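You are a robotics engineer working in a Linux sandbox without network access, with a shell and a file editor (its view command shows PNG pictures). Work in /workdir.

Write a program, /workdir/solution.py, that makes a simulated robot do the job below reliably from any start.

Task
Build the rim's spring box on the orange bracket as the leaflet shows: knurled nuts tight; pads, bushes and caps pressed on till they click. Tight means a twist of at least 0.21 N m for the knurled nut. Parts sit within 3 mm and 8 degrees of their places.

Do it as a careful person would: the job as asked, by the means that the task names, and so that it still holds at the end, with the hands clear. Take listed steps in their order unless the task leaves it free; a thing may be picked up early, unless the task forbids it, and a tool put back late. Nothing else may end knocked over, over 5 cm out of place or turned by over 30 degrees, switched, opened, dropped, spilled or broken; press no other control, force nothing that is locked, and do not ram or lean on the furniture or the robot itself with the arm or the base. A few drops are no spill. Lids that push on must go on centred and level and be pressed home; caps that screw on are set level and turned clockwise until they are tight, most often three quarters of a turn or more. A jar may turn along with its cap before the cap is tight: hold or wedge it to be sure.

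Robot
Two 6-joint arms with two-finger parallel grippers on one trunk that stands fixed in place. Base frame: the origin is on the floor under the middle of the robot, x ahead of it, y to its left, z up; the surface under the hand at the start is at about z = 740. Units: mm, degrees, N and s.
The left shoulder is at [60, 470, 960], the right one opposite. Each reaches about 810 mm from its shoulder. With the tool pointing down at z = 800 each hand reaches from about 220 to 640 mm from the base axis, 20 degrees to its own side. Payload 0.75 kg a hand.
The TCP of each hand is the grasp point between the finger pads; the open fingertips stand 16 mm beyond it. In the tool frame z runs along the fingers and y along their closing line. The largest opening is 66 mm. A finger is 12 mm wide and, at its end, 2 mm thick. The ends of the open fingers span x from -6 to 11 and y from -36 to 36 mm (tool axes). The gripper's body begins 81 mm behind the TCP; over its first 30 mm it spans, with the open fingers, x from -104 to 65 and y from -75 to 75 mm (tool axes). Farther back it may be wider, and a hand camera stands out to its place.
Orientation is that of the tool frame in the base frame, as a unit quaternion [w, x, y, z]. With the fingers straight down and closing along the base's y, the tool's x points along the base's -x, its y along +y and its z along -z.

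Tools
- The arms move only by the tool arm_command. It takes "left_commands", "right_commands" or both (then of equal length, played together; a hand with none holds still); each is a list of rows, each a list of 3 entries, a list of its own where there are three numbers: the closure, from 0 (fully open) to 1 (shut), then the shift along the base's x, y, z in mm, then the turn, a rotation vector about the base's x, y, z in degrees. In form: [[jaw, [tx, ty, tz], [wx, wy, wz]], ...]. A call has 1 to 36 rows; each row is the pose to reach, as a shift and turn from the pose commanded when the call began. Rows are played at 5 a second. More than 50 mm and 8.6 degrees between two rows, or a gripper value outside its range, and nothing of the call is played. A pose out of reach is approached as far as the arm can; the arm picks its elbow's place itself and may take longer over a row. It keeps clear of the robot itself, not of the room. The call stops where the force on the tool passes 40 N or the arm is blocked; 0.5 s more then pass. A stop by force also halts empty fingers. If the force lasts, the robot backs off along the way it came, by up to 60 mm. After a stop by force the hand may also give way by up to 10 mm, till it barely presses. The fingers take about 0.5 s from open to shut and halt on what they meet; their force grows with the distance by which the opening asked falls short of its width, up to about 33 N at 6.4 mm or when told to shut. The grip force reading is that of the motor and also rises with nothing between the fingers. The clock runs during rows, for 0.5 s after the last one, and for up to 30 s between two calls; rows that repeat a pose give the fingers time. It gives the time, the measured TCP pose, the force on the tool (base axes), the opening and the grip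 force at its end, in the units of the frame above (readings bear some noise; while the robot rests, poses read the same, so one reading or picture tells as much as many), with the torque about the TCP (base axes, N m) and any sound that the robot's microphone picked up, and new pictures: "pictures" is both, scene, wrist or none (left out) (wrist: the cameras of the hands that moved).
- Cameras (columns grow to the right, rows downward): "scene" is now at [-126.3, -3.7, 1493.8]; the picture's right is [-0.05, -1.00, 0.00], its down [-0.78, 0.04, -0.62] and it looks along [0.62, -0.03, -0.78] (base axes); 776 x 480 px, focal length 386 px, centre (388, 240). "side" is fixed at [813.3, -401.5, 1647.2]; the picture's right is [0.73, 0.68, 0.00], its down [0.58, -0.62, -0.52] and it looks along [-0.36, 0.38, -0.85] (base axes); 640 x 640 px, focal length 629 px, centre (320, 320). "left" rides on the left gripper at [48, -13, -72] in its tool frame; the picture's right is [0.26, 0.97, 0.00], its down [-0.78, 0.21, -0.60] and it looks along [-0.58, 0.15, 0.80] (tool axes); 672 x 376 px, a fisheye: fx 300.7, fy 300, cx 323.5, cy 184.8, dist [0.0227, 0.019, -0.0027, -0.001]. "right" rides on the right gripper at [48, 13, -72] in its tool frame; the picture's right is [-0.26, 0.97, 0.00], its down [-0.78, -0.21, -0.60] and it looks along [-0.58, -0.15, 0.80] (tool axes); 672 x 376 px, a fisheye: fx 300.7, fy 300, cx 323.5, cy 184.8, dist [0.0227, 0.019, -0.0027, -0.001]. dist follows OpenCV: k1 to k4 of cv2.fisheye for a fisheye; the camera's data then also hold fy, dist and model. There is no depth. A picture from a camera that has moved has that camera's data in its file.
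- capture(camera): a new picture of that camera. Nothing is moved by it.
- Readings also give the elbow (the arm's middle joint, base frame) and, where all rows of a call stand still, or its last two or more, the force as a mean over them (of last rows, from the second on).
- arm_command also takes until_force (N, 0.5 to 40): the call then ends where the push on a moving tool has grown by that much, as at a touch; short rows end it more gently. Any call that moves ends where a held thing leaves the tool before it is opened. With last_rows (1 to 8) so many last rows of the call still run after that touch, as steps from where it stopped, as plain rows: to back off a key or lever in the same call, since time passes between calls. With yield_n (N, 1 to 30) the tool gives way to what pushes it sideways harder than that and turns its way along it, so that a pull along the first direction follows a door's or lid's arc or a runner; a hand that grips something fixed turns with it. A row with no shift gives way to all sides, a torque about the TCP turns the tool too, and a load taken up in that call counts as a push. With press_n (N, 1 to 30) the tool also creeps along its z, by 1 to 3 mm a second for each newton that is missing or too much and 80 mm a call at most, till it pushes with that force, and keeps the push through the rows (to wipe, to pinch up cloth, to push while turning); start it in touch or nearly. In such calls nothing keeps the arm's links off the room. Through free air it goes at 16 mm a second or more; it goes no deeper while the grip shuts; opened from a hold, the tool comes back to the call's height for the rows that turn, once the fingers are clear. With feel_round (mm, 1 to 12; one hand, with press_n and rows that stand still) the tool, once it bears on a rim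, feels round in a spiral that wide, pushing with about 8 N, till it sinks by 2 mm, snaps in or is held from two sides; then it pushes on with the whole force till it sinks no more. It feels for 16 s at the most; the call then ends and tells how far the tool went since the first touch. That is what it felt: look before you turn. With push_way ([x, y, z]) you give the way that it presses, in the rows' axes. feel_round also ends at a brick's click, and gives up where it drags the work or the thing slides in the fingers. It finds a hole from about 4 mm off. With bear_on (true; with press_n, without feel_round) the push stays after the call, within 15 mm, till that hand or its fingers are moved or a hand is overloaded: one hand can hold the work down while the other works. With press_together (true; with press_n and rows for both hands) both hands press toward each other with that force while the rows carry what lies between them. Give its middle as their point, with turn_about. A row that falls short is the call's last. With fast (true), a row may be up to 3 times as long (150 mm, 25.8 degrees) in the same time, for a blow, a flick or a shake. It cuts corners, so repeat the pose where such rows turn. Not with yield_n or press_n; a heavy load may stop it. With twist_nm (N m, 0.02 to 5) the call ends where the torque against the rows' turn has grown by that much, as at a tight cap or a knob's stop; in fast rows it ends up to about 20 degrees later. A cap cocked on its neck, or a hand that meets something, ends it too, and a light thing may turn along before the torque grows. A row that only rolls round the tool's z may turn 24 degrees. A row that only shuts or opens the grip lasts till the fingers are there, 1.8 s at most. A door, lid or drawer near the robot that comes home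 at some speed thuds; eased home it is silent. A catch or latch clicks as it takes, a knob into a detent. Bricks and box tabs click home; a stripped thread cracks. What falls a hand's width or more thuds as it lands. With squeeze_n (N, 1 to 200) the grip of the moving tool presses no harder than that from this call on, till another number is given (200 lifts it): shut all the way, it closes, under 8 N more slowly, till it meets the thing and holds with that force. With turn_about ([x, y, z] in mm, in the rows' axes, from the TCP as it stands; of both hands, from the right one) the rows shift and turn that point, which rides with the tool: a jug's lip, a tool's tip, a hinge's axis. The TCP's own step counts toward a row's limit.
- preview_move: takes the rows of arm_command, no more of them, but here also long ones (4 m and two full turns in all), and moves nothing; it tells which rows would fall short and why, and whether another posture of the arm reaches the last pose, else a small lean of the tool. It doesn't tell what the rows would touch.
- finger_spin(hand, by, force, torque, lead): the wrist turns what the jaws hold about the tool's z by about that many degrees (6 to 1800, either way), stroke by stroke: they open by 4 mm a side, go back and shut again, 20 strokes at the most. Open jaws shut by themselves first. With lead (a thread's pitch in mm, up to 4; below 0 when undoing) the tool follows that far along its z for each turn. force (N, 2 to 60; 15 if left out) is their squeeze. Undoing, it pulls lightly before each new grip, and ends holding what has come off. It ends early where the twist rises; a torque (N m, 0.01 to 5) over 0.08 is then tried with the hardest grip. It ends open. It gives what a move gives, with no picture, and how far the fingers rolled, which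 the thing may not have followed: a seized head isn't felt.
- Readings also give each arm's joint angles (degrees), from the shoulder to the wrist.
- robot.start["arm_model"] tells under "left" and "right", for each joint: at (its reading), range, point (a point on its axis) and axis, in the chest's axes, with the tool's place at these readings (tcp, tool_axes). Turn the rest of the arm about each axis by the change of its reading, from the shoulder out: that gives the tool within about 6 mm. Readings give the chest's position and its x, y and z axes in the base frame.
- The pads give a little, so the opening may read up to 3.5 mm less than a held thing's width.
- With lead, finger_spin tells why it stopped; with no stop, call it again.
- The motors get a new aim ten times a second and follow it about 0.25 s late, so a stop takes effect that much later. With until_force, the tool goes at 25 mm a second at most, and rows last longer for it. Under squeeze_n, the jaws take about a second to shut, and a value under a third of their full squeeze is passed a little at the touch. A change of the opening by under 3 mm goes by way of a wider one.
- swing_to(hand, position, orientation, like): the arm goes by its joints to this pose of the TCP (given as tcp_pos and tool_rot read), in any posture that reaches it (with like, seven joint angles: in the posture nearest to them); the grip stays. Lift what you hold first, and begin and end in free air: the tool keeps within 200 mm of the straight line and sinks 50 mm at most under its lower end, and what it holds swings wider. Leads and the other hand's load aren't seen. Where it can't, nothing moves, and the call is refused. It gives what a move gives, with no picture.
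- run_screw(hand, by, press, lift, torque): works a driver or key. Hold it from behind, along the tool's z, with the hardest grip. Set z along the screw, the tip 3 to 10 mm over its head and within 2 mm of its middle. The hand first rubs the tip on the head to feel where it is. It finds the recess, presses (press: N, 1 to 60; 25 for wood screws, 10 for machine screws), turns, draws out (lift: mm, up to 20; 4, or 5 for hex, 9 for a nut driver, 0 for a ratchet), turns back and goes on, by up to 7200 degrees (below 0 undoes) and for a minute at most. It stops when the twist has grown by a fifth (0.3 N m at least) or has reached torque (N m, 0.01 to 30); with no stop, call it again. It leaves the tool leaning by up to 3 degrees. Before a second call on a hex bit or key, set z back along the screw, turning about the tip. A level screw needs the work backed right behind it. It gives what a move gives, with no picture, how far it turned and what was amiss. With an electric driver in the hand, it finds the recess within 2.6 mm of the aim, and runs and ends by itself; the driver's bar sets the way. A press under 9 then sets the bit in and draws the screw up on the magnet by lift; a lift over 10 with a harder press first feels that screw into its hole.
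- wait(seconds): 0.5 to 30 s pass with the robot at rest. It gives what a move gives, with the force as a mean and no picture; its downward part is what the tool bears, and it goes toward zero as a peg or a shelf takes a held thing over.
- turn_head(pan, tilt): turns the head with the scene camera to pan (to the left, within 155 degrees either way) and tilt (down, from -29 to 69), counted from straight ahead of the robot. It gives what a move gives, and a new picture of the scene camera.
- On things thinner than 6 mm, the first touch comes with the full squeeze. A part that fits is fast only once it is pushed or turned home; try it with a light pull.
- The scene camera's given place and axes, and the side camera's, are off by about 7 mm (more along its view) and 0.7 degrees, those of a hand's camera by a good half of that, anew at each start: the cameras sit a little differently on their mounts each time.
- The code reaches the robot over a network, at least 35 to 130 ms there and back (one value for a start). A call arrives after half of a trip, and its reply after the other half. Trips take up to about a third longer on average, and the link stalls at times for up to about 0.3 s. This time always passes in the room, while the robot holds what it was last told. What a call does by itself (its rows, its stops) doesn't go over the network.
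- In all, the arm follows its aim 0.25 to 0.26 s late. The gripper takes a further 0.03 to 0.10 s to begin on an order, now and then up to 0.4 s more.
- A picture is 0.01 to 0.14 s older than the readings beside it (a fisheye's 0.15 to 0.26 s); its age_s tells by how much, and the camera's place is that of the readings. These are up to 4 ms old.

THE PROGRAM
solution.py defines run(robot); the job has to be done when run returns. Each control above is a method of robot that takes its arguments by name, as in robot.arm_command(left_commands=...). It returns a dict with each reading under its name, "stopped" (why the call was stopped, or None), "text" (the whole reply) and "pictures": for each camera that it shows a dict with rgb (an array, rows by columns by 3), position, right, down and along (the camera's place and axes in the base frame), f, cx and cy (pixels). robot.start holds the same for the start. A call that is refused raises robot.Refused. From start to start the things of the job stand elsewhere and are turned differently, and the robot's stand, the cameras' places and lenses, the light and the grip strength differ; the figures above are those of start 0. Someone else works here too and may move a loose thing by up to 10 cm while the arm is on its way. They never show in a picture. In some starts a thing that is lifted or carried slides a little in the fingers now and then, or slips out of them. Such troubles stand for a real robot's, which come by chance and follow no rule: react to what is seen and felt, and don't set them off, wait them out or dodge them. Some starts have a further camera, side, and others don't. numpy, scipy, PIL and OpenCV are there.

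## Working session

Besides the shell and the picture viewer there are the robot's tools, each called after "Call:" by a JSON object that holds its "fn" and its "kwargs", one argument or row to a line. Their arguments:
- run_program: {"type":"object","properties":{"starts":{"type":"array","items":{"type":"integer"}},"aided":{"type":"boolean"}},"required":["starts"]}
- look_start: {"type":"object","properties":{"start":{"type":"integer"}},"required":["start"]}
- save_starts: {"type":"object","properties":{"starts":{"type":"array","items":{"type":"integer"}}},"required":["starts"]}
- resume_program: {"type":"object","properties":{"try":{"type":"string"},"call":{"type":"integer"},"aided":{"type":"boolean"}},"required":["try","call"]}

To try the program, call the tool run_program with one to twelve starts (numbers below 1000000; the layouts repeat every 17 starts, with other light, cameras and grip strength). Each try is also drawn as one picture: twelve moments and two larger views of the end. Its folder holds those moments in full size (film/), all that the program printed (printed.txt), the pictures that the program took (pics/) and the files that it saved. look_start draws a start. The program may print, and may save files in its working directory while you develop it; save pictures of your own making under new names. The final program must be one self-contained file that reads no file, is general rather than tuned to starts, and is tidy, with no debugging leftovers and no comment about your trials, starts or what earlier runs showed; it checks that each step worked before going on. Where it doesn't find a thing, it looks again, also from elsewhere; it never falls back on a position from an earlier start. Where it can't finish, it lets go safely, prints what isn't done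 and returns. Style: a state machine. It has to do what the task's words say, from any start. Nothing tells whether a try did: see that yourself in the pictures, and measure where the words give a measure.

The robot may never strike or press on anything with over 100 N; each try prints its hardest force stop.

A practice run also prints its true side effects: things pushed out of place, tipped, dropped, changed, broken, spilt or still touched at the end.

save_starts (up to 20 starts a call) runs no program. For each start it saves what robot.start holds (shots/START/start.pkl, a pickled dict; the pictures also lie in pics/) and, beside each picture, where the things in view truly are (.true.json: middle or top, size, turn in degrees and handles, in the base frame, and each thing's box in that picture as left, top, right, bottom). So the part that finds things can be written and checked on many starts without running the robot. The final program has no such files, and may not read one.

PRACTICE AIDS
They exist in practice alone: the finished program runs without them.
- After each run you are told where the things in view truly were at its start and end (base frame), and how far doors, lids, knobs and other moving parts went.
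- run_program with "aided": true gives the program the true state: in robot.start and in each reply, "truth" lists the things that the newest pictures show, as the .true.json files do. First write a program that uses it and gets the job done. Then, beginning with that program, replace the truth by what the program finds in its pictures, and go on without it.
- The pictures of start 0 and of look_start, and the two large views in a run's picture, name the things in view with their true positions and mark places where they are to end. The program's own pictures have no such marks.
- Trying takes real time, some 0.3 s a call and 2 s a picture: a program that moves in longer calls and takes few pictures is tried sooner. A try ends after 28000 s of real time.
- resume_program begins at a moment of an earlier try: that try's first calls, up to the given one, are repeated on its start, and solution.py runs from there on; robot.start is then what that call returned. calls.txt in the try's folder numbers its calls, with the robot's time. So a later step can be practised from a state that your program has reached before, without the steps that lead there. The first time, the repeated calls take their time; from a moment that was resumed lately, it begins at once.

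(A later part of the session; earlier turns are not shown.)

```bash
cd /workdir; cat src/g_job.py
```

```text
from f_plans import *  #dev

# ----------------------------------------------------------------------------
# Skills
# ----------------------------------------------------------------------------

HEAD_ANGLES = [(0.0, 48.0), (-12.0, 56.0), (12.0, 42.0)]
# By how many degrees the bracket turns in the fingers, for each mm of the way and each mm of the pull's lever.
SLEW = 0.003
# Parts that may tip in the fingers when they bear on a stud's end, and then seem to have entered.
TIPPING = ('rocker', 'washer')


class Missing(Trouble):
    """A part is not where it was thought to be."""


def squared(pose):
    """A part's pose in the tool's frame, once the fingers have turned it square to their faces."""
    nearest = pose[:3, np.argmax(np.abs(pose[1, :3]))]
    if abs(pose[1, 2]) < 0.7 and abs(nearest[1]) < 0.999:
        return pose
    turn = Rotation.align_vectors([[0, np.sign(nearest[1]), 0]], [nearest])[0].as_matrix()
    return frame(TIP - turn @ TIP, turn) @ pose


class Job:
    """What the two hands can do with the kit."""

    def __init__(self, robot):
        self.link = Link(robot)
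        self.hands = {side: Hand(self.link, side) for side in SHOULDERS}
        self.world = World(self.link)
        self.doubts = []

    def other(self, hand):
        return self.hands['left' if hand.side == 'right' else 'right']

    # Looking

    def survey(self):
        """Find all sites anew with the head, from other angles if need be; gives the picture."""
        for hand in self.hands.values():
            hand.park()
            hand.bearings.clear()
        for pan, tilt in HEAD_ANGLES:
            picture = self.world.head_picture(pan, tilt)
            missing = self.world.survey(picture)
            if not missing:
                return picture
        raise Trouble(f'the {missing[0]} is not to be seen')

    def look(self, hand, site, doubt=3.0):
        picture = hand.photograph()
        seen = self.world.sight(hand, site, picture, doubt)
        if seen is None:
            raise Trouble(f'the {site} is not where it was')
        return picture, seen

    def viewpoint(self, hand, site, point, distance, turn=0.0):
        """A pose, clear of everything, from which the hand sees a point of a site between its open fingers."""
        bearing, things = self.world.bearing(hand, site), self.world.around(site)
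        target, body = carry(bearing.place, point), gripper_points(hand.side, FULL_OPENING)
        heading_out = rot(z=outward(hand.side, target))
        for more in (0, 20, 40, 70, 110):
            spot = (-5 if distance > 100 else -25, 0, distance + more)
            views = [tool_at(target, heading_out @ rot(y=-lean) @ pointing(turn), spot) for lean in range(0, 46, 5)]
            view = next((view for view in views if stretch(hand.side, view) < EASY_STRETCH), views[-1])
            if clearance(things, carry(bearing.local(view), body)) > 18:
                break
        return view

    def get_bearing(self, hand, site, point):
        """Have a first look at a site from well above, if this hand has not seen it yet."""
        bearing = self.world.bearing(hand, site)
        if not bearing.known and site != 'table':
            hand.travel(self.viewpoint(hand, site, point, 115))
            self.look(hand, site, 30)
        return bearing

    def rehearse(self, hand, tool):
        """Look at the bracket with the open hand from a pose in which a load will hide much of it."""
        hand.opening = FULL_OPENING
        bearing = self.get_bearing(hand, 'bracket', HINGE)
        hand.travel(bearing.read(tool))
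        self.look(hand, 'bracket', 8)

    def inspect(self, hand, part, seat, span):
        """How far along its axis, within a span, a part sits from its seat; None if it is not there."""
        picture, seen = self.look(hand, 'bracket', 8)
        hiders = hand.in_view() + placed(self.world.solids('bracket', part), seen)
        half, guess = np.ptp(span) / 2, seen @ seat @ frame(np.mean(span) * UP)
        found, fit = find_part(picture, part.kind.face, frame(), guess, hiders, (1.5, 1.5, half, 0, 0, 0), (0.7, 0.7, half, 1, 1, 1))
        log('INSPECT', part.name, untwist(inv(seen @ seat) @ found), round(fit.share, 2), round(fit.cover, 2), truth(part.name))  #dev
        if part.name == 'spring' and fit.share < 0.5:
            return CUP_RIM if fit.cover > 0.75 else None
        off = (inv(seen @ seat) @ found)[2, 3]
        return off if fit.share > 0.4 and fit.cover > 0.4 and off > min(span[0] + 1, -5) else None

    def look_for(self, hand, part, point, distance, turn=0.0):
        """Look round a point of the table for a part; gives finds as (score, site, pose), best first."""
        world = self.world
        hand.opening = FULL_OPENING
        hand.travel(self.viewpoint(hand, 'table', point, distance, turn))
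        picture = hand.photograph()
        away = {site: clearance(world.solids(site)[:1], carry(world.seen_from(site, 'table'), [point]))
                for site in world.places if site != 'table' and world.solids(site)}
        if min(away.values()) < 130:
            world.sight(hand, min(away, key=away.get), picture, 8)
        views = {site: world.expect(hand, site) for site in (*away, 'table')}
        scene = hand.in_view() + world.scene(views)
        finds = []
        for _, site, foot in world.leads(picture, views, scene, part.kind, 7 if distance > 100 else 60):
            if distance > 100 or length(carry(world.seen_from('table', site), foot) - point) < 25 + part.kind.height / 2:
                score, pose = identify(picture, part.kind, views[site] @ frame(foot), scene)
                finds.append((score, site, inv(views[site]) @ pose))
        finds.sort(key=lambda find: -find[0])
        log('LOOK FOR', part.name, np.array(point), distance, [(round(s, 2), site, world.on_table(site, p, part).round().tolist(), p[:3, 2].round(1).tolist()) for s, site, p in finds], truth(part.name), keep('hunt', picture, [(part.kind.solids, views[site] @ p, scene) for _, site, p in finds], views=views, scene=scene, name=part.name, places=world.places.copy(), floors={s: world.floors(s) for s in views if s != 'table'}))  #dev
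        return finds

    def confirm(self, part, site, pose):
        """Look closely at a find, along its axis if it lies; gives whether it is the part, and notes where."""
        for _ in range(2):
            point = self.world.on_table(site, pose, part)
            hand, turn = self.nearer_hand(point), 0.0
            axis = self.world.seen_from('table', site)[:3, :3] @ pose[:3, 2]
            if abs(axis[2]) < 0.5:
                turn = wrap(2 * (np.degrees(np.arctan2(axis[1], axis[0])) - outward(hand.side, point))) / 2
            finds = self.look_for(hand, part, point, 60 + 0.25 * part.kind.height, turn)
            if not finds or finds[0][0] < 0.55:
                return False
            _, site, pose = finds[0]
            if abs(pose[2, 2]) > 0.5:
                break
        part.site, part.pose, part.strayed = site, pose, True
        return True

    def nearer_hand(self, point):
        """The hand on a point's side of the table, with the other one out of its way."""
        hand = self.hands['left' if point[1] > 0 else 'right']
        self.other(hand).park()
        return hand

    def still_there(self, part):
        """Whether a part lies just where it is thought to."""
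        point = self.world.on_table(part.site, part.pose, part)
        hand = self.nearer_hand(point)
        hand.opening = FULL_OPENING
        hand.travel(self.viewpoint(hand, 'table', point, 60 + 0.25 * part.kind.height))
        try:
            return self.locate(hand, part, part.kind.tumbling_holds()[0], True) > 0.6
        except Trouble:
            return False

    def hunt(self, part, last):
        """Look for a stray part: where the head sees something like it, round its last place, then all over."""
        world, picture = self.world, self.survey()
        views = {site: inv(picture.told) @ place for site, place in world.places.items()}
        scene = world.scene(views) + [placed([HAND_BULK], inv(picture.told) @ hand.pose)[0] for hand in self.hands.values()]
        leads = [(score, carry(world.seen_from('table', site), foot))
                 for score, site, foot in world.leads(picture, views, scene, part.kind, 4)]
        leads.sort(key=lambda lead: length(lead[1] - last) / 800 - lead[0])
        log('HUNT', part.name, last, [(round(float(s), 2), p.round().tolist()) for s, p in leads], keep('head', picture, [], views=views, scene=world.scene(views), name=part.name, places=world.places.copy(), floors={s: world.floors(s) for s in views if s != 'table'}))  #dev
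        points = [point for _, point in leads[:1]] + [last] + [point for _, point in leads[1:]]
        points += [np.array([x, y, 0.0]) for y in (-220, -1, 220) for x in (330, 560)]
        for k, point in enumerate(points):
            if all(length(point - earlier) > 40 for earlier in points[:k]):
                finds = self.look_for(self.nearer_hand(point), part, point, 125)
                if any(self.confirm(part, site, pose) for score, site, pose in finds[:2] if score > 0.4):
                    return True
        return False

    # Moving the bracket

    def bracket_places(self):
        """Where the bracket stands by what each hand has seen of it since the survey."""
        bearings = [hand.bearings.get('bracket') for hand in self.hands.values()]
        return [self.world.places['bracket'] @ inv(bearing.first) @ bearing.place
                for bearing in bearings if bearing and bearing.known]

    def drag(self, goal):
        """Take the bracket by a lug, beside its hole and the hinge, and slide it to a spot (x, y, heading)."""
        world, place = self.world, self.world.places['bracket']
        x, z, opening = (-35.5, 31, 20) if world.part('rocker').fitted else (-39.5, 23, 36)
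        forward, leftward = goal[:2] - place[:2, 3]
        lugs = sorted((('left', 52), ('right', -52)),
                      key=lambda lug: abs(heading(place) + SLEW * (x * leftward - lug[1] * forward)))
        grips = [(self.hands[side], tool_at((x, y, z), pointing(0, lean))) for lean in range(0, 50, 3) for side, y in lugs]
        hand, grip = next((pair for pair in grips if stretch(pair[0].side, place @ pair[1]) < EASY_STRETCH), grips[-1])
        log('drag', hand.side, rotvec(grip[:3, :3] @ pointing(0).T))  #dev
        bearing = world.bearing(hand, 'bracket')
        hand.opening = 36
        hand.travel(bearing.read(shifted(grip, (-20, 0, 85))))
        self.look(hand, 'bracket', 30)
        hand.move(bearing.read(shifted(grip, (0, 0, 38))))
        self.look(hand, 'bracket')
        hand.opening = opening
        hand.move(bearing.read(grip), pace=6)
        hand.settle(bearing.read(grip), 2.0, 2.0)
        hand.jaws(0, squeeze_n=200)
        log('gap', hand.gap)  #dev
        self.look(hand, 'bracket')
        hand.offset = bearing.place[:3, 3] - place[:3, 3]
        body = gripper_points(hand.side, opening)
        path = [p for p in slide_path(world, goal) if clearance(ROOM[1:], carry(p @ grip, body)) > 14]
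        held, sag = inv(bearing.place) @ hand.pose, hand.sag
        for want in path + path[-1:]:
            want = shifted(want, hand.offset)
            now = hand.pose @ inv(held)
            level = frame(now[:3, 3] * [1, 1, 0] + bearing.place[2, 3] * UP, rot(z=heading(now)))
            hand.move(want @ inv(bearing.place) @ level @ held, pace=8, learn=0.5)
            now = hand.pose @ inv(held)
            bearing.place = frame(now[:3, 3], rot(z=heading(now)))
            self.look(hand, 'bracket', 8)
            log('lag', want[:2, 3], offset_of(want, bearing.place), 'sag', hand.sag - sag)  #dev
        hand.sag = sag
        hand.relax()
        hand.jaws(opening)
        hand.rise(30)

    # Taking a part

    def locate(self, hand, part, hold, first):
        """Look at a part from the hand that is about to take it, and correct its place; gives how well it fits."""
        picture, seen = self.look(hand, part.site, 8 if first else 3)
        if part.site == part.name:
            return 1.0
        pivot = inv(part.pose) @ frame(carry(part.pose @ hold, TIP))
        hiders = hand.in_view() + placed(self.world.solids(part.site, part), seen)
        turn = 2.0 if abs(part.pose[2, 2]) < 0.5 else 0.0
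        doubt, slack, reach = (6, 6, 0, 0, 0, 0), (4, 4, 0.3, turn / 2, turn / 2, turn), 0
        if part.strayed:
            slack = (20, 20, 2 if part.site == 'table' else 0.5, turn / 4, turn / 4, 4 * turn)
            if first:
                doubt, reach = (6, 6, 0, 0, 0, 3 * turn), 24 if part.site == 'table' else 6
        fits = []
        for move in sorted(grid(reach, reach, 0, 0, 0, 0, steps=(12,) * 6), key=lambda move: length(move[:3, 3])):
            fits.append(find_part(picture, part.kind.solids, pivot, seen @ move @ part.pose, hiders, doubt, slack))
            if fits[-1][1].share > 0.8:
                break
        found, fit = max(fits, key=lambda pair: pair[1].share * min(pair[1].cover + 0.4, 1))
        if fit.share < 0.45 or fit.cover < 0.2:
            raise Missing(f'the {part.name} is not where it was')
        part.pose = inv(seen) @ found
        return fit.share

    def pick(self, hand, part, hold):
        """Take a part in a hold, and measure how it sits in the fingers."""
        world, site, width = self.world, part.site, part.kind.width
        hand.opening = width + (14 if part.strayed else 22)
        bearing = self.get_bearing(hand, site, carry(part.pose @ hold, TIP))
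        hand.travel(bearing.read(part.pose @ hold @ frame(-42 * UP)))
        self.locate(hand, part, hold, True)
        hand.move(bearing.read(part.pose @ hold @ frame(-24 * UP)), pace=6)
        self.locate(hand, part, hold, False)
        by_touch = part.strayed and part.name == 'washer'
        goal = bearing.read(shifted(part.pose @ hold, 4 * by_touch * UP))
        hand.move(goal, pace=6, learn=0.7)
        hand.settle(goal, 1.2, 1.4)
        if by_touch:
            hand.dip(8, TIP)
        hand.jaws(0, rows=5, squeeze_n=30)
        log('gap', hand.gap, hand.reading('gripper_force'))  #dev
        if not max(width - 4, 2) < hand.gap < width + (3 if part.kind.is_round else 10):
            raise Missing(f'the {part.name} was missed')
        lying, part.site, part.strayed, hand.load = part.pose, hand.side, False, part

        def take_over():
            off = carry(inv(bearing.local(hand.pose)) @ lying @ hold, TIP) - TIP
            part.pose = frame(off * [1, 0, 1]) @ squared(inv(hold))
            log('  off', off)  #dev

        take_over()
        if site != part.name:
            picture = hand.photograph()
            if part.name != 'pin' and world.sight(hand, site, picture) is not None:
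                take_over()
            self.weigh_up(hand, picture, 0.5)

    def tow(self, hand):
        """Slide the held rocker toward the shoulder, which cannot lift it at a long reach."""
        bearing, sag = hand.bearings['rocker'], hand.sag
        offset = bearing.place @ inv(self.world.places['rocker'])
        for place in tow_path(self.world):
            bearing.place = offset @ place
            tools = [bearing.read(hold) for hold, _ in FIN_HOLDS]
            want = next((T for T in tools if stretch(hand.side, T) < EASY_STRETCH), tools[-1])
            hand.move(want, pace=8, learn=0.3)
            hand.sag = np.clip(hand.sag, sag - 0.8, sag + 0.8)
            log('tow', place[:2, 3], offset_of(want, hand.pose), hand.sag - sag, hand.reading('force'))  #dev
        hand.load.pose = inv(FIN_HOLDS[0][0])
        for _ in range(2):
            hand.move(shifted(want, 40 * UP), pace=8)
        self.weigh_up(hand, hand.photograph(), 4.0)

    def weigh_up(self, hand, picture, slip):
        """Measure how the part sits in the fingers, in which it may have slid by slip; gives whether it was found."""
        part = hand.load
        if not hand.holding:
            raise Trouble(f'the {part.name} has left the fingers')
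        pivot = inv(part.pose) @ frame(TIP - [0, 0, 4])
        long = part.name in ('rocker', 'pin')
        swing = 2 * slip if part.name == 'rocker' else 0
        slack = (1 + slip, 0.2 + swing / 5, slip, 0.3 + swing, slip * (0.6 if part.name == 'pin' else 1), 0.3 + 0.5 * long)
        search = (3 + slip, 0, 1.5 + slip, swing, 2 * slip * long, 0)
        down = unit(hand.pose[2, :3] * [-1, 0, -1])
        slides = range(6, 31 if part.name in ('spring', 'rocker') else 7, 6)
        trials = [(0, (0,) * 6), (0, search)] + [(slid, search) for slid in slides if slip >= 2]
        trials += [(0, (3, 0, 3, 12, 15, 0))] * (swing >= 2)
        best, pose = 0.35, part.pose
        for slid, doubt in trials:
            guess = hand.mount @ shifted(part.pose, slid * down)
            found, fit = find_part(picture, part.kind.solids, pivot, guess, hand.fingers_in_view(), doubt, slack)
            if fit.share > best + 0.1 * bool(slid):
                best, pose = fit.share + 0.08, inv(hand.mount) @ found
            if best > 0.8:
                break
        log('  in hand', part.name, untwist(pose @ inv(part.pose)), round(best - 0.08, 2))  #dev
        part.pose = pose
        return best > 0.6

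    # Bringing a part to its seat

    def tool_for(self, hand, seat, rise=0.0):
        """The tool's reading that has the held part so far along its axis from a seat."""
        return self.world.bearing(hand, 'bracket').read(seat @ frame(rise * UP) @ inv(hand.load.pose))

    def off_seat(self, hand, seat):
        """Where the held part is in its seat's frame, by the readings."""
        return inv(seat) @ self.world.bearing(hand, 'bracket').local(hand.pose) @ hand.load.pose

    def axis(self, hand, seat):
        return self.world.bearing(hand, 'bracket').place[:3, :3] @ seat[:3, 2]

    def view(self, hand, doubt=3.0, slip=0.3):
        """Measure anew where the held part is over the bracket; gives False if it may have tipped in the fingers."""
        if hand.load.name == 'rocker':
            found = self.weigh_up(hand, hand.photograph(), slip)
            return self.watch(hand, doubt) or found
        return self.weigh_up(hand, self.look(hand, 'bracket', doubt)[0], slip) or hand.load.name not in TIPPING

    def watch(self, hand, doubt):
        """Correct a hand's bearing by where the other hand sees its load, which hides the bracket from it."""
        watcher, bearing, part = self.other(hand), self.world.bearing(hand, 'bracket'), hand.load
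        picture, seen = self.look(watcher, 'bracket', 8)
        tool = seen @ bearing.local(hand.pose)
        hiders = watcher.in_view() + placed(fingers(hand.gap), tool) + placed(self.world.solids('bracket'), seen)
        reach = min(doubt, 15)
        found, fit = find_part(picture, part.kind.solids, frame(FIN), tool @ part.pose, hiders,
                               (reach, reach, reach / 3, 0, 0, 0), (reach, reach, 2, 0.7, 0.7, 2))
        log('WATCH', untwist(inv(tool @ part.pose) @ found), round(fit.share, 2), 'sees', untwist(inv(seen) @ found), truth('rocker'), truth('bracket'), [(x['name'], x.get('yaw'), x.get('tilt')) for x in (TRUTH[0] or []) if x['name'].endswith(('rocker', 'bracket'))])  #dev
        if fit.share > 0.6:
            bearing.learn(hand.pose, inv(seen) @ found @ inv(part.pose))
        return fit.share > 0.6

    def carry_to(self, hand, seat, rise):
        """Bring the held part near the start of its way to the seat; gives the seat, turned to suit the hand."""
        world, part = self.world, hand.load
        seat, cost = best_approach(world, hand, 'bracket', part, seat, inv(part.pose), rise)
        log('place', rotvec((seat @ inv(part.pose))[:3, :3] @ pointing(0).T), round(cost, 0))  #dev
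        known = world.bearing(hand, 'bracket').known
        hand.travel(shifted(self.tool_for(hand, seat, rise + 12 * np.sign(rise)), (15 if known else 30) * UP))
        self.view(hand, 8 if known else 30, 2.0)
        return seat

    def line_up(self, hand, seat, rise, nose):
        """Set the held part's nose just before the entry, on the line along which it will be fed; gives the miss."""
        for gap, within in ((10, 2.0), (7, 0.6), (7, 0.7), (7, 0.9)):
            point = carry(hand.load.pose, nose * UP)
            way = hand.arc(point) if seat[2, 2] > 0.9 else self.axis(hand, seat) * np.sign(rise)
            hand.settle(shifted(self.tool_for(hand, seat, rise), gap * way), within, 0.45 * gap, point, way)
            self.view(hand)
            point = carry(hand.load.pose, nose * UP)
            miss = carry(hand.pose, point) - carry(self.tool_for(hand, seat, rise), point)
            log('line up', round(length(np.cross(miss, way)), 1), round(miss @ way, 1), rotvec(self.off_seat(hand, seat)[:3, :3]))  #dev
            if length(np.cross(miss, way)) < 0.8:
                break
        return length(np.cross(miss, way))

    def feed(self, hand, seat, rise, learn=0.0):
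        """Move the held part along its axis to so far from the seat; gives where it got to."""
        hand.move(self.tool_for(hand, seat, rise), pace=5, learn=learn)
        off = self.off_seat(hand, seat)
        log('feed', round(rise, 1), off[:3, 3], rotvec(off[:3, :3]), hand.reading('force'))  #dev
        return off[2, 3]

    def push(self, hand, seat, rise, amount):
        force = hand.push(-np.sign(rise) * self.axis(hand, seat), amount, hand.load.pose[:3, 3])
        off = self.off_seat(hand, seat)  #dev
        log('push', amount, round(force, 1), off[:3, 3], rotvec(off[:3, :3]), hand.reading('force'))  #dev
        return force

    def engage(self, hand, seat, rise, nose, bite, patience):
        """Get the held part past the entry of its seat by bite mm; after patience misses the hand feels for it."""
        out = np.sign(rise)

        def in_line():
            return length(carry(self.off_seat(hand, seat), nose * UP)[:2]) < 4

        def entered():
            return self.link.clicked or ((rise - self.off_seat(hand, seat)[2, 3]) * out > bite and in_line())

        for misses in range(5):
            if self.line_up(hand, seat, rise, nose) > 2.5:
                continue
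            if seat[2, 2] > 0.9:
                hand.dip(self.off_seat(hand, seat)[2, 3] - rise + bite + 1.5, hand.load.pose[:3, 3])
                log('dip', self.off_seat(hand, seat)[:3, 3], hand.reading('force'))  #dev
            else:
                self.feed(hand, seat, rise - (bite + 2) * out)
            if in_line() and not entered():
                self.push(hand, seat, rise, 5)
            upright = hand.load.name not in TIPPING or self.view(hand, 4, 1.0)
            log('MISSED at', self.off_seat(hand, seat)[:3, 3], upright) if not (upright and entered()) else 0  #dev
            if upright and in_line() and not entered() and misses >= patience:
                hand.feel_round(-out * self.axis(hand, seat), 6)
                log('felt', self.off_seat(hand, seat)[:3, 3])  #dev
                upright = self.view(hand, 8, 1.0)
            if upright and entered():
                return
            hand.relax()
            self.withdraw(hand, seat, rise)
            self.view(hand, 8, 2.0)
        raise Trouble(f'the {hand.load.name} does not go on')

    def slide(self, hand, seat, end):
        """Lead the engaged part on to so far from the seat, or till it sticks."""
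        at = self.off_seat(hand, seat)[2, 3]
        way = np.sign(end - at)
        for stop in np.linspace(at, end, int(abs(end - at) / 22) + 2)[1:]:
            if (stop - self.feed(hand, seat, stop)) * way > 7:
                break

    def withdraw(self, hand, seat, rise):
        """Lead the held part straight back out of its seat, if it is in there."""
        off, out = self.off_seat(hand, seat)[:3, 3], np.sign(rise)
        if length(off[:2]) < 25 and (off[2] - rise) * out < 5:
            hand.move(shifted(hand.pose, (rise + 14 * out - off[2]) * self.axis(hand, seat)), pace=5, learn=0)

    # Letting go

    def let_go(self, hand, pose, site='bracket', room=9):
        """Open the fingers while they still bear on the part a little, since a pull would draw it off again."""
        part = hand.load
        hand.relax(0.5)
        hand.jaws(part.kind.width + room, squeeze_n=200)
        part.site, part.pose, hand.load = site, pose, None
        hand.relax()

    def lay_down(self, hand, berths, hold=None):
        """Put the held part on the table, in the handiest of some poses there."""
        part = hand.load
        hold = inv(part.pose) if hold is None else hold
        berth, _ = min((best_approach(self.world, hand, 'table', part, berth, hold) for berth in berths),
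                       key=lambda option: option[1])
        tool = self.world.bearing(hand, 'table').read(berth @ hold)
        hand.travel(shifted(tool, 30 * UP))
        hand.settle(shifted(tool, 12 * UP), 5, 3)
        hand.dip(hand.pose[2, 3] - tool[2, 3] + 5, TIP)
        log('laid', offset_of(hand.pose, tool), hand.reading('force'))  #dev
        self.let_go(hand, berth, 'table')
        part.strayed = True
        hand.move(hand.pose @ frame(-40 * UP), pace=8)

    def come_clear(self, hand):
        """Open an empty hand a little and lift it off whatever it is at."""
        if not hand.parked:
            hand.jaws(min(hand.gap + 14, FULL_OPENING), squeeze_n=200)
            hand.rise()
```

```bash
cd /workdir; cat src/h_steps.py src/i_machine.py
```

```text
from g_job import *  #dev

# ----------------------------------------------------------------------------
# The leaflet's steps
# ----------------------------------------------------------------------------

# Where the bracket is worked on (x, y, heading): within the left hand's upright reach, then within both hands'.
LEFT_SPOT = (300.0, 43.0, 0.0)
WORK_SPOT = (312.0, -13.0, 0.0)
PIN_SEAT = frame((HINGE[0], -66.0, 31.3), TO_LEFT)
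# The least twist to be read at a tight nut, with room for the wrist's own friction, and the twist that is aimed at.
TIGHT_NM, AMPLE_NM = 0.25, 0.33


class Step:
    """A part that is let down over a stud.

    seat is its place on the bracket, and leeway by how much it may seem to stand off it. The hand
    aims at entry, which may be some mm short of the seat. rise is how far along its axis the part
    stands from entry as it enters, with the point nose mm from its origin, and bite how much farther
    it has surely entered. The hand lines it up anew patience times before it feels for the entry.
    Where the part hides the bracket, the open hand first has a look from the rehearsal pose.
    """

    spot, short, nose, bite, patience, rehearsal, leeway = WORK_SPOT, 0.0, 0.0, 2.5, 0, None, 3.0

    def __init__(self, name, side, seat, rise=None):
        self.name, self.side, self.seat, self.entry = name, side, seat, seat @ frame(self.short * UP)
        self.rise = STUD_TOP - self.entry[2, 3] if rise is None else rise
        self.span = (-3, self.rise + self.short)

    def prepare(self, job, hand, part):
        """What has to be done before the part is taken."""
        job.other(hand).park()
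        if self.rehearsal is not None:
            job.rehearse(hand, self.rehearsal)

    def lift(self, job, hand):
        hand.move(shifted(hand.pose, 30 * UP), pace=6)

    def steady(self, job):
        """What the other hand has to do while the part is fitted."""

    def fix(self, job, hand, seat):
        """Bring the part, which has entered, to its seat, and let go of it."""
        job.slide(hand, seat, -2)
        job.let_go(hand, seat)

    def secure(self, job, hand, part):
        """What is left to do once the part has been let go."""

    def is_home(self, job, off):
        """Whether a part that is seen so far off its seat is home."""
        return off * np.sign(self.rise) <= self.leeway

    def needs_taking(self, job, off):
        """Whether a part that stands so far off its seat has to be taken in the fingers again."""
        return off > self.leeway


class RockerStep(Step):
    """The rocker hides the studs from the hand that holds it, so the other hand watches from the side."""

    bite, rehearsal = 5.5, frame((0, 0, STUD_TOP + 10)) @ FIN_HOLDS[0][0]
    lookout = frame((18, -185, 209), pointing(90, 35))

    def __init__(self):
        super().__init__('rocker', 'left', frame(ROCKER_SEAT * UP))

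    def prepare(self, job, hand, part):
        hand.park()
        job.rehearse(job.other(hand), self.lookout)
        job.rehearse(hand, self.rehearsal)

    def lift(self, job, hand):
        job.tow(hand)


class SnapStep(Step):
    """A part that is pressed on till it clicks."""

    def __init__(self, name, side, seat, rise, spot=WORK_SPOT):
        super().__init__(name, side, seat, rise)
        self.spot = spot

    def press(self, job, hand, seat):
        """Press a little harder; gives the force."""
        return job.push(hand, seat, self.rise, 5)

    def fix(self, job, hand, seat):
        if not job.link.clicked:
            job.slide(hand, seat, -2)
        for _ in range(10):
            if job.link.clicked or self.press(job, hand, seat) > 30:
                break
        if not job.link.clicked:
            raise Trouble(f'the {self.name} does not click')
        job.let_go(hand, seat)

    def is_home(self, job, off):
        return job.link.clicked and super().is_home(job, off)

    def needs_taking(self, job, off):
        return not job.link.clicked


class LooseStep(Step):
    """A part that is let go just short of its seat, and is got home without being taken again."""

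    def fix(self, job, hand, seat):
        job.slide(hand, seat, 0)
        job.let_go(hand, self.seat)

    def needs_taking(self, job, off):
        return False

    def over_stud(self, job, hand, height, roll, point=TIP):
        """The upright tool's pose with a point of it on the stud's axis, rolled from facing outward."""
        bearing = job.world.bearing(hand, 'bracket')
        roll += outward(hand.side, carry(bearing.place, self.seat[:3, 3])) - heading(bearing.place)
        return bearing.read(tool_at((*self.seat[:2, 3], height), pointing(roll), point))


class StackStep(LooseStep):
    """A part of the spring's stack, which is shaken down by pinching if it stands high."""

    short, pinches = 5.0, 0

    def pinch(self, job, hand):
        """Pinch the spring crosswise, with the keeper if that is on, so that each drops into the part below."""
        self.pinches += 1
        hand.opening = 42
        for roll in ((-90, 0) if self.pinches % 2 else (45, -45)):
            tool = self.over_stud(job, hand, 65, roll)
            hand.move(shifted(tool, 14 * UP), tool, pace=6)
            hand.settle(tool, 1.2, 1.5)
            hand.jaws(0, rows=5, squeeze_n=30)
            log('pinch gap', hand.gap, job.world.bearing(hand, 'bracket').local(hand.pose)[:3, 3])  #dev
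            hand.jaws(42, squeeze_n=200)
        hand.rise(8)

    def secure(self, job, hand, part):
        if part.pose[2, 3] > self.seat[2, 3] + self.leeway:
            self.pinch(job, hand)


class SpringStep(StackStep):
    short = 0.0

    def fix(self, job, hand, seat):
        """The spring has much play on its stud, so it is lined up once more over the rim of its cup."""
        for _ in range(2):
            job.slide(hand, seat, CUP_RIM + 10)
            job.line_up(hand, seat, CUP_RIM, 0.0)
            hand.dip(job.off_seat(hand, seat)[2, 3] - 1, hand.load.pose[:3, 3])
            log('NEST dip', job.off_seat(hand, seat)[:3, 3], hand.reading('force'))  #dev
            if job.off_seat(hand, seat)[2, 3] < CUP_RIM - 2:
                break
        job.let_go(hand, self.seat, room=12)


class KeeperStep(StackStep):
    short, leeway = 4.0, 2.4

    def secure(self, job, hand, part):
        self.pinch(job, hand)


class WasherStep(StackStep):
    patience = 2


class NutStep(LooseStep):
    short, leeway = 9.0, 5.0

    def grip(self, job, hand):
        """Roll the open hand back and shut it on the nut."""
        job.look(hand, 'bracket', 8)
        hand.roll(-155)
        bearing, point = job.world.bearing(hand, 'bracket'), TIP_ON_AXIS + (1.6, 0, 0)
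        level = pointing(heading(bearing.local(hand.pose)) + 180)
        hand.settle(bearing.read(tool_at(self.seat[:3, 3] + 4.5 * UP, level, point)), 1.1, 2.5, point)
        hand.jaws(0, rows=5, squeeze_n=200)
        log('nut gap', hand.gap, carry(bearing.local(hand.pose), point))  #dev
        if hand.gap < 22:
            raise Missing('the nut is not on its stud')

    def stroke(self, job, hand, starting):
        """Turn the nut by one stroke, pressing it on if it has yet to take; gives whether it has stopped."""
        self.grip(job, hand)
        for _ in range(3 * starting):
            if hand.push(-UP, 4) > 5:
                break
        stopped = hand.roll(115, 10, twist_nm=0.17)
        if starting and not stopped:
            hand.relax()
        return bool(stopped)

    def tighten(self, hand):
        """Turn on by small steps till the twist is ample or the fingers slip; gives the highest twist."""
        torques, peak = [0.0], 0.0
        while len(torques) < 11 and peak < AMPLE_NM and torques[-1] > peak - 0.06:
            hand.roll(hand.command[5] + (4.0 if torques[-1] < 0.15 else 2.0))
            torques.append(-hand.pose[:3, 2] @ hand.reading('torque'))
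            peak = max(peak, np.mean(torques[-2:]), torques[-1] - 0.03)
        log('TORQUE', np.round(torques, 2).tolist(), round(peak, 3), truth('nut'))  #dev
        return peak

    def secure(self, job, hand, part):
        """Run the nut down its thread and tighten it."""
        hand.rise()
        hand.opening = 44
        hand.true_up()
        hand.travel(self.over_stud(job, hand, STUD_TOP + 12, 0, TIP_ON_AXIS))
        slips = 0
        for count in range(18):
            twist = self.tighten(hand) if self.stroke(job, hand, count < 2) else 0.0
            hand.jaws(44)
            slips += twist > 0.15
            if twist >= TIGHT_NM:
                return
            if slips == 4:
                return job.doubts.append(f'the fingers slip on a nut at {twist:.2f} N m')
        raise Trouble('the nut does not come to its seat')


class PinPusher:
    """The right hand, as it pushes the pin's head against its lug with its fingertips."""

    opening = 7.0

    def __init__(self, job):
        self.job, self.hand, self.pin = job, job.hands['right'], job.world.part('pin')
        self.bearing = job.world.bearing(self.hand, 'bracket')

    def behind(self, off):
        """The tool's pose with the fingertips so far along the pin's axis from the seated head."""
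        return tool_at(carry(PIN_SEAT, (0, 1.5, off)), pointing(90, 25), TIP_CORNER)

    def tips(self):
        """Where the fingertips are, from the middle of the seated head."""
        return carry(inv(PIN_SEAT) @ self.bearing.local(self.hand.pose), TIP_CORNER)

    def come_behind(self):
        off = (inv(PIN_SEAT) @ self.pin.pose)[2, 3]
        self.job.rehearse(self.hand, shifted(self.behind(off - 15), 18 * UP))
        seen = self.job.inspect(self.hand, self.pin, PIN_SEAT, (-90, 3))
        start = self.bearing.read(self.behind(min(off if seen is None else seen, 0) - 12))
        self.hand.move(shifted(start, 20 * UP))
        self.hand.jaws(self.opening)
        self.hand.move(start, pace=5, learn=0.7)
        self.hand.settle(start, 1.5, 2.0, TIP_CORNER)

    def push_home(self):
        """Push till the head stops, and stay there."""
        for _ in range(3):
            if self.hand.gap > self.opening + 3 or length(self.tips()) > 20:
                self.come_behind()
            self.job.look(self.hand, 'bracket', 8)
            while self.tips()[2] < -1.2 and length(self.tips()[:2]) < 8:
                before = self.tips()[2]
                self.hand.move(self.bearing.read(self.behind(min(before + 18, 1.0))), pace=4, learn=0)
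                self.job.look(self.hand, 'bracket', 8)
                log('push pin', self.tips(), self.hand.reading('force'), truth('pin'))  #dev
                if self.tips()[2] - before < min(-0.4 * before, 6):
                    break
            if abs(self.tips()[2]) < 3 and length(self.tips()[:2]) < 8:
                self.pin.pose = PIN_SEAT
                return
            self.leave()
        raise Trouble('the pin does not go home')

    def leave(self):
        self.hand.relax()
        self.hand.move(self.hand.pose @ frame((6, 0, -22)), pace=6)
        self.hand.jaws(FULL_OPENING)


class PinStep(LooseStep):
    """The pin goes in by its shank as far as the fingers can follow, and is pushed the rest of the way."""

    nose, patience, rehearsal, leeway = 135.5, 2, tool_at((-50, -135, 45), pointing(90, 10)), 3.5

    def __init__(self):
        super().__init__('pin', 'right', PIN_SEAT, -52)
        self.entry, self.span = frame((HINGE[0], -137.5, HINGE[2]), TO_LEFT), (-90, 3)

    def fix(self, job, hand, seat):
        job.slide(hand, seat, 0)
        for _ in range(4):
            job.view(hand, 4, 2)
            off = job.off_seat(hand, seat)[2, 3]
            log('pin in', job.off_seat(hand, seat)[:3, 3])  #dev
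            if off > -9:
                job.let_go(hand, seat @ frame(off * UP))
                return hand.rise(25)
            job.feed(hand, seat, min(off + 18, 0), learn=0.6)
        raise Trouble('the pin sticks in its hole')

    def secure(self, job, hand, part):
        pusher = PinPusher(job)
        pusher.push_home()
        pusher.leave()


class PinCapStep(SnapStep):
    """The right hand passes the cap over by way of the table, and backs the pin while the left one presses."""

    bite, patience, rehearsal, leeway = 4.0, 3, tool_at((-50, 90, 45), pointing(-90, 28)), 4.0

    def __init__(self):
        super().__init__('pin cap', 'left', frame((HINGE[0], 59.0, 31.0), TO_LEFT), 9)
        self.entry = shifted(self.seat, 0.9 * UP)

    def prepare(self, job, hand, part):
        world, right = job.world, job.other(hand)
        if part.site == 'rack' and not part.strayed:
            hand.park()
            job.get_bearing(right, 'rack', part.pose[:3, 3])
            hold, part.pose, _ = choose_hold(world, right, part, CAP_END_HOLDS)
            job.pick(right, part, hold)
            right.rise(20)
            job.lay_down(right, [world.seen_from('table', 'bracket') @ frame((135, -10, 9), rot(z=30) @ TO_LEFT)])
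        self.steady(job)
        job.rehearse(hand, self.rehearsal)

    def steady(self, job):
        PinPusher(job).push_home()

    def press(self, job, hand, seat):
        job.other(hand).push(job.axis(hand, seat), 4, TIP_CORNER)
        return super().press(job, hand, seat)

    def secure(self, job, hand, part):
        job.other(hand).relax()
        hand.rise(25)
        self.steady(job)
        PinPusher(job).leave()


def leaflet():
    def on(places, height):
        return [frame((x, y, height)) for x, y in places]

    return ([SnapStep('bush', 'left', seat, 4, LEFT_SPOT) for seat in on(CORNER_HOLES, 0)]
            + [SnapStep('pad', 'left', seat, 8, LEFT_SPOT) for seat in on(PEGS, 4)]
            + [RockerStep(), PinStep(), PinCapStep()]
            + [Step('cup', 'left', seat) for seat in on(STUDS, 24.5)]
            + [SpringStep('spring', 'right', seat) for seat in on(STUDS, 28.5)]
            + [KeeperStep('keeper', 'right', seat) for seat in on(STUDS, 68.5)]
            + [WasherStep('washer', 'right', seat) for seat in on(STUDS, 81.5)]
            + [NutStep('nut', 'right', seat) for seat in on(STUDS, 83.5)]
            + [SnapStep('thread cap', 'right', seat, 10.7) for seat in on(STUDS, 97.3)])
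from h_steps import *  #dev
import traceback, time  #dev

# ----------------------------------------------------------------------------
# The state machine
# ----------------------------------------------------------------------------

State = Enum('State', 'START SURVEY NEXT BRING FETCH REGRASP FIT FIX SECURE CHECK RECOVER SEARCH FINISH DONE')
MOST_SETBACKS = 9


class Attempt:
    """How the present step has gone so far."""

    def __init__(self):
        self.part = None
        self.seat = None            # the entry, turned to suit the hand, once the part has been brought there
        self.last_place = None
        self.maybe_seated = self.on_seat = self.searched = False
        self.setbacks = self.drags = self.checks = 0


class Assembly:
    """Works through the leaflet. Each state is a method that gives the next state."""

    def __init__(self, robot):
        self.job = Job(robot)
        self.world = self.job.world
        self.steps = leaflet()
        self.now = Attempt()
        self.spots = {}
        self.calibrated = False

    @property
    def step(self):
        return self.steps[0]

    @property
    def hand(self):
        return self.job.hands[self.step.side]

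    def run(self, state=State.START):
        trouble = None
        while state is not State.DONE:
            log('====', state.name, self.steps[0].name if self.steps else '')  #dev
            try:
                state = getattr(self, state.name.lower())()
            except (Trouble, ValueError, LookupError, cv2.error) as error:
                log('TROUBLE', error if isinstance(error, Trouble) else traceback.format_exc())  #dev
                trouble = error
                self.now.setbacks += 1
                self.now.maybe_seated &= not (state is State.SECURE and isinstance(error, Missing))
                given_up = self.now.setbacks > MOST_SETBACKS or not self.steps
                state = State.DONE if state is State.FINISH else State.FINISH if given_up else State.RECOVER
        for doubt in self.job.doubts:
            print('Perhaps not done:', doubt)
        if self.steps:
            print(f'Not done, since {trouble}:', ', '.join(step.name for step in self.steps))
        log('END cpu', round(time.process_time()))  #dev

    def start(self):
        for hand in self.job.hands.values():
            hand.opening = FULL_OPENING
            hand.park()
        for hand in self.job.hands.values():
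            hand.calibrate()
        self.calibrated = True
        return State.SURVEY

    def survey(self):
        self.job.survey()
        return State.NEXT

    def next(self):
        """See that the bracket stands where the step is done, and choose the part."""
        ckpt(self, 19 - len(self.steps))  #dev
        if not self.steps:
            return State.FINISH

        spot = self.spots.setdefault(self.step.spot, free_spot(self.world, self.step.spot))

        def astray(place):
            miss = place[:2, 3] - spot[:2]
            if not self.world.part('rocker').fitted:
                return length(miss) > 10 or abs(heading(place)) > 5
            return length(miss) > 25 or miss @ unit(spot[:2] - SHOULDERS['right'][:2]) > 15 or abs(heading(place)) > 10

        if self.now.drags < 4:
            if any(map(astray, self.job.bracket_places())):
                return State.SURVEY
            if astray(self.world.places['bracket']):
                return State.BRING
        self.now.part = self.now.part or self.world.part(self.step.name)
        return State.FETCH if self.now.part.site else State.SEARCH

    def bring(self):
        self.now.drags += 1
        for hand in self.job.hands.values():
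            hand.park()
        self.job.drag(self.spots[self.step.spot])
        return State.SURVEY

    def fetch(self):
        job, step, now, hand, part = self.job, self.step, self.now, self.hand, self.now.part
        now.seat, now.maybe_seated = None, now.on_seat
        step.prepare(job, hand, part)
        job.get_bearing(hand, part.site, carry(part.pose @ part.kind.holds[0][0], TIP))
        hold, pose, cost = choose_hold(self.world, hand, part, part.kind.holds, step.entry, step.rise)
        log('hold', part.name, 'tool', rotvec((pose @ hold)[:3, :3] @ pointing(0).T), round(cost, 0))  #dev
        if cost > (BEARABLE_COST if part.strayed else 2 * BEARABLE_COST):
            return State.REGRASP
        part.pose = pose
        job.pick(hand, part, hold)
        if now.on_seat:
            now.seat = frame(step.seat[:3, 3], pose[:3, :3])
            return State.FIX
        step.lift(job, hand)
        return State.FIT

    def regrasp(self):
        """Lay a part that cannot be taken to its seat as it lies in a handier place or attitude."""
        job, step, part = self.job, self.step, self.now.part
        self.now.setbacks += 1
        for hand in job.hands.values():
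            job.come_clear(hand)
            hand.park()
        if not part.kind.is_round or self.now.setbacks > MOST_SETBACKS:
            raise Trouble(f'the {part.name} is out of reach')

        def onward(pose):
            return choose_hold(self.world, self.hand, Part(part.name, 'table', pose), part.kind.holds, step.entry, step.rise)[2]

        hand, hold, berth, last_hold = plan_regrasp(self.world, list(job.hands.values()), part, onward)
        part.pose = best_approach(self.world, hand, part.site, part, part.pose, hold)[0]
        job.pick(hand, part, hold)
        hand.rise(30)
        job.lay_down(hand, [berth], last_hold)
        self.now.last_place = berth[:3, 3]
        return State.SEARCH

    def fit(self):
        job, step, now = self.job, self.step, self.now
        step.steady(job)
        job.link.clicked, now.maybe_seated = False, True
        now.seat = job.carry_to(self.hand, step.entry, step.rise)
        job.engage(self.hand, now.seat, step.rise, step.nose, step.bite, step.patience)
        return State.FIX

    def fix(self):
        self.step.fix(self.job, self.hand, self.now.seat)
        self.now.on_seat = True
        return State.SECURE

    def secure(self):
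        self.step.secure(self.job, self.hand, self.now.part)
        return State.CHECK

    def check(self):
        """Look whether the part sits on its seat, and go on to the next step if it does."""
        step, now = self.step, self.now
        now.checks += 1
        self.hand.rise()
        off = self.job.inspect(self.hand, now.part, step.seat, (-6, 6))
        if off is None and not now.searched:
            raise Missing(f'the {step.name} is not on its seat')
        if off is None or not step.is_home(self.job, off):
            log('CHECK DOUBTS', step.name, off)  #dev
            if off is not None and now.checks < 6:
                return self.mend(off)
            self.job.doubts.append(f'a {step.name} is not seen to be home')
        now.part.site, now.part.pose, now.part.fitted = 'bracket', step.seat, True
        self.job.link.clicked = False
        self.steps.pop(0)
        self.now = Attempt()
        return State.NEXT

    def mend(self, off):
        """The state in which a part that stands so far off its seat is dealt with."""
        part, self.now.on_seat = self.now.part, True
        part.site, part.pose = 'bracket', self.step.seat @ frame(off * UP)
        return State.FETCH if self.step.needs_taking(self.job, off) else State.SECURE

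    def recover(self):
        """After a setback: try again with a part that is still held, else get the hands clear and search."""
        job, step, now, part = self.job, self.step, self.now, self.now.part
        ckpt(self, f'trouble{job.link.calls}')  #dev
        for hand in job.hands.values():
            keep('trouble_' + hand.side, hand.photograph(), []) if not hand.parked else 0  #dev
            hand.relax()
            if hand.load:
                now.last_place = hand.pose[:3, 3] * [1, 1, 0]
                if not hand.holding:
                    part.site = hand.load = None
                elif job.link.clicked and now.seat is not None:
                    return State.FIX
                else:
                    if now.seat is not None:
                        job.withdraw(hand, now.seat, step.rise)
                    now.on_seat = False
                    if hand is self.hand and (now.setbacks % 2 or not part.kind.is_round):
                        return State.FIT
                    job.lay_down(hand, berths(self.world, part))
                    now.maybe_seated = False
        if part and part.site:
            now.last_place = self.world.on_table(part.site, part.pose, part)
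        for hand in job.hands.values():
            job.come_clear(hand)
        return State.SEARCH if part else State.SURVEY if self.calibrated else State.START

    def search(self):
        """Find the step's part again: on its seat, if it has been there, or wherever it has got to."""
        job, step, now, hand, part = self.job, self.step, self.now, self.hand, self.now.part
        if part.site not in (None, 'rocker') and not (now.maybe_seated or part.strayed) and job.still_there(part):
            return State.NEXT
        was_on_seat, now.on_seat, part.site = now.on_seat, False, None
        if now.maybe_seated:
            hand.opening = FULL_OPENING
            job.other(hand).park()
            hand.travel(job.viewpoint(hand, 'bracket', step.seat[:3, 3], 85))
            now.maybe_seated = now.setbacks < 6
            off = job.inspect(hand, part, step.seat, step.span)
            if off is not None:
                now.maybe_seated = True
                return self.mend(off)
        if part.name == 'rocker':
            part.site, part.pose = 'rocker', frame()
            return State.SURVEY
        if job.hunt(part, now.last_place):
            return State.NEXT
        if now.searched or not was_on_seat:
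            now.setbacks += 2
            raise Missing(f'the {part.name} is nowhere to be seen')
        now.searched = now.maybe_seated = True
        job.get_bearing(hand, 'bracket', step.seat[:3, 3])
        return self.mend(0.0)

    def finish(self):
        """Put down what is still held, and bring the hands clear."""
        for hand in self.job.hands.values():
            hand.relax()
            if hand.holding:
                if self.now.seat is not None:
                    self.job.withdraw(hand, self.now.seat, self.step.rise)
                self.job.lay_down(hand, berths(self.world, hand.load))
            hand.load = None
            self.job.come_clear(hand)
            hand.park()
        keep('end', self.world.head_picture(0, 48), [])  #dev
        return State.DONE


def run(robot):
    Assembly(robot).run()
```

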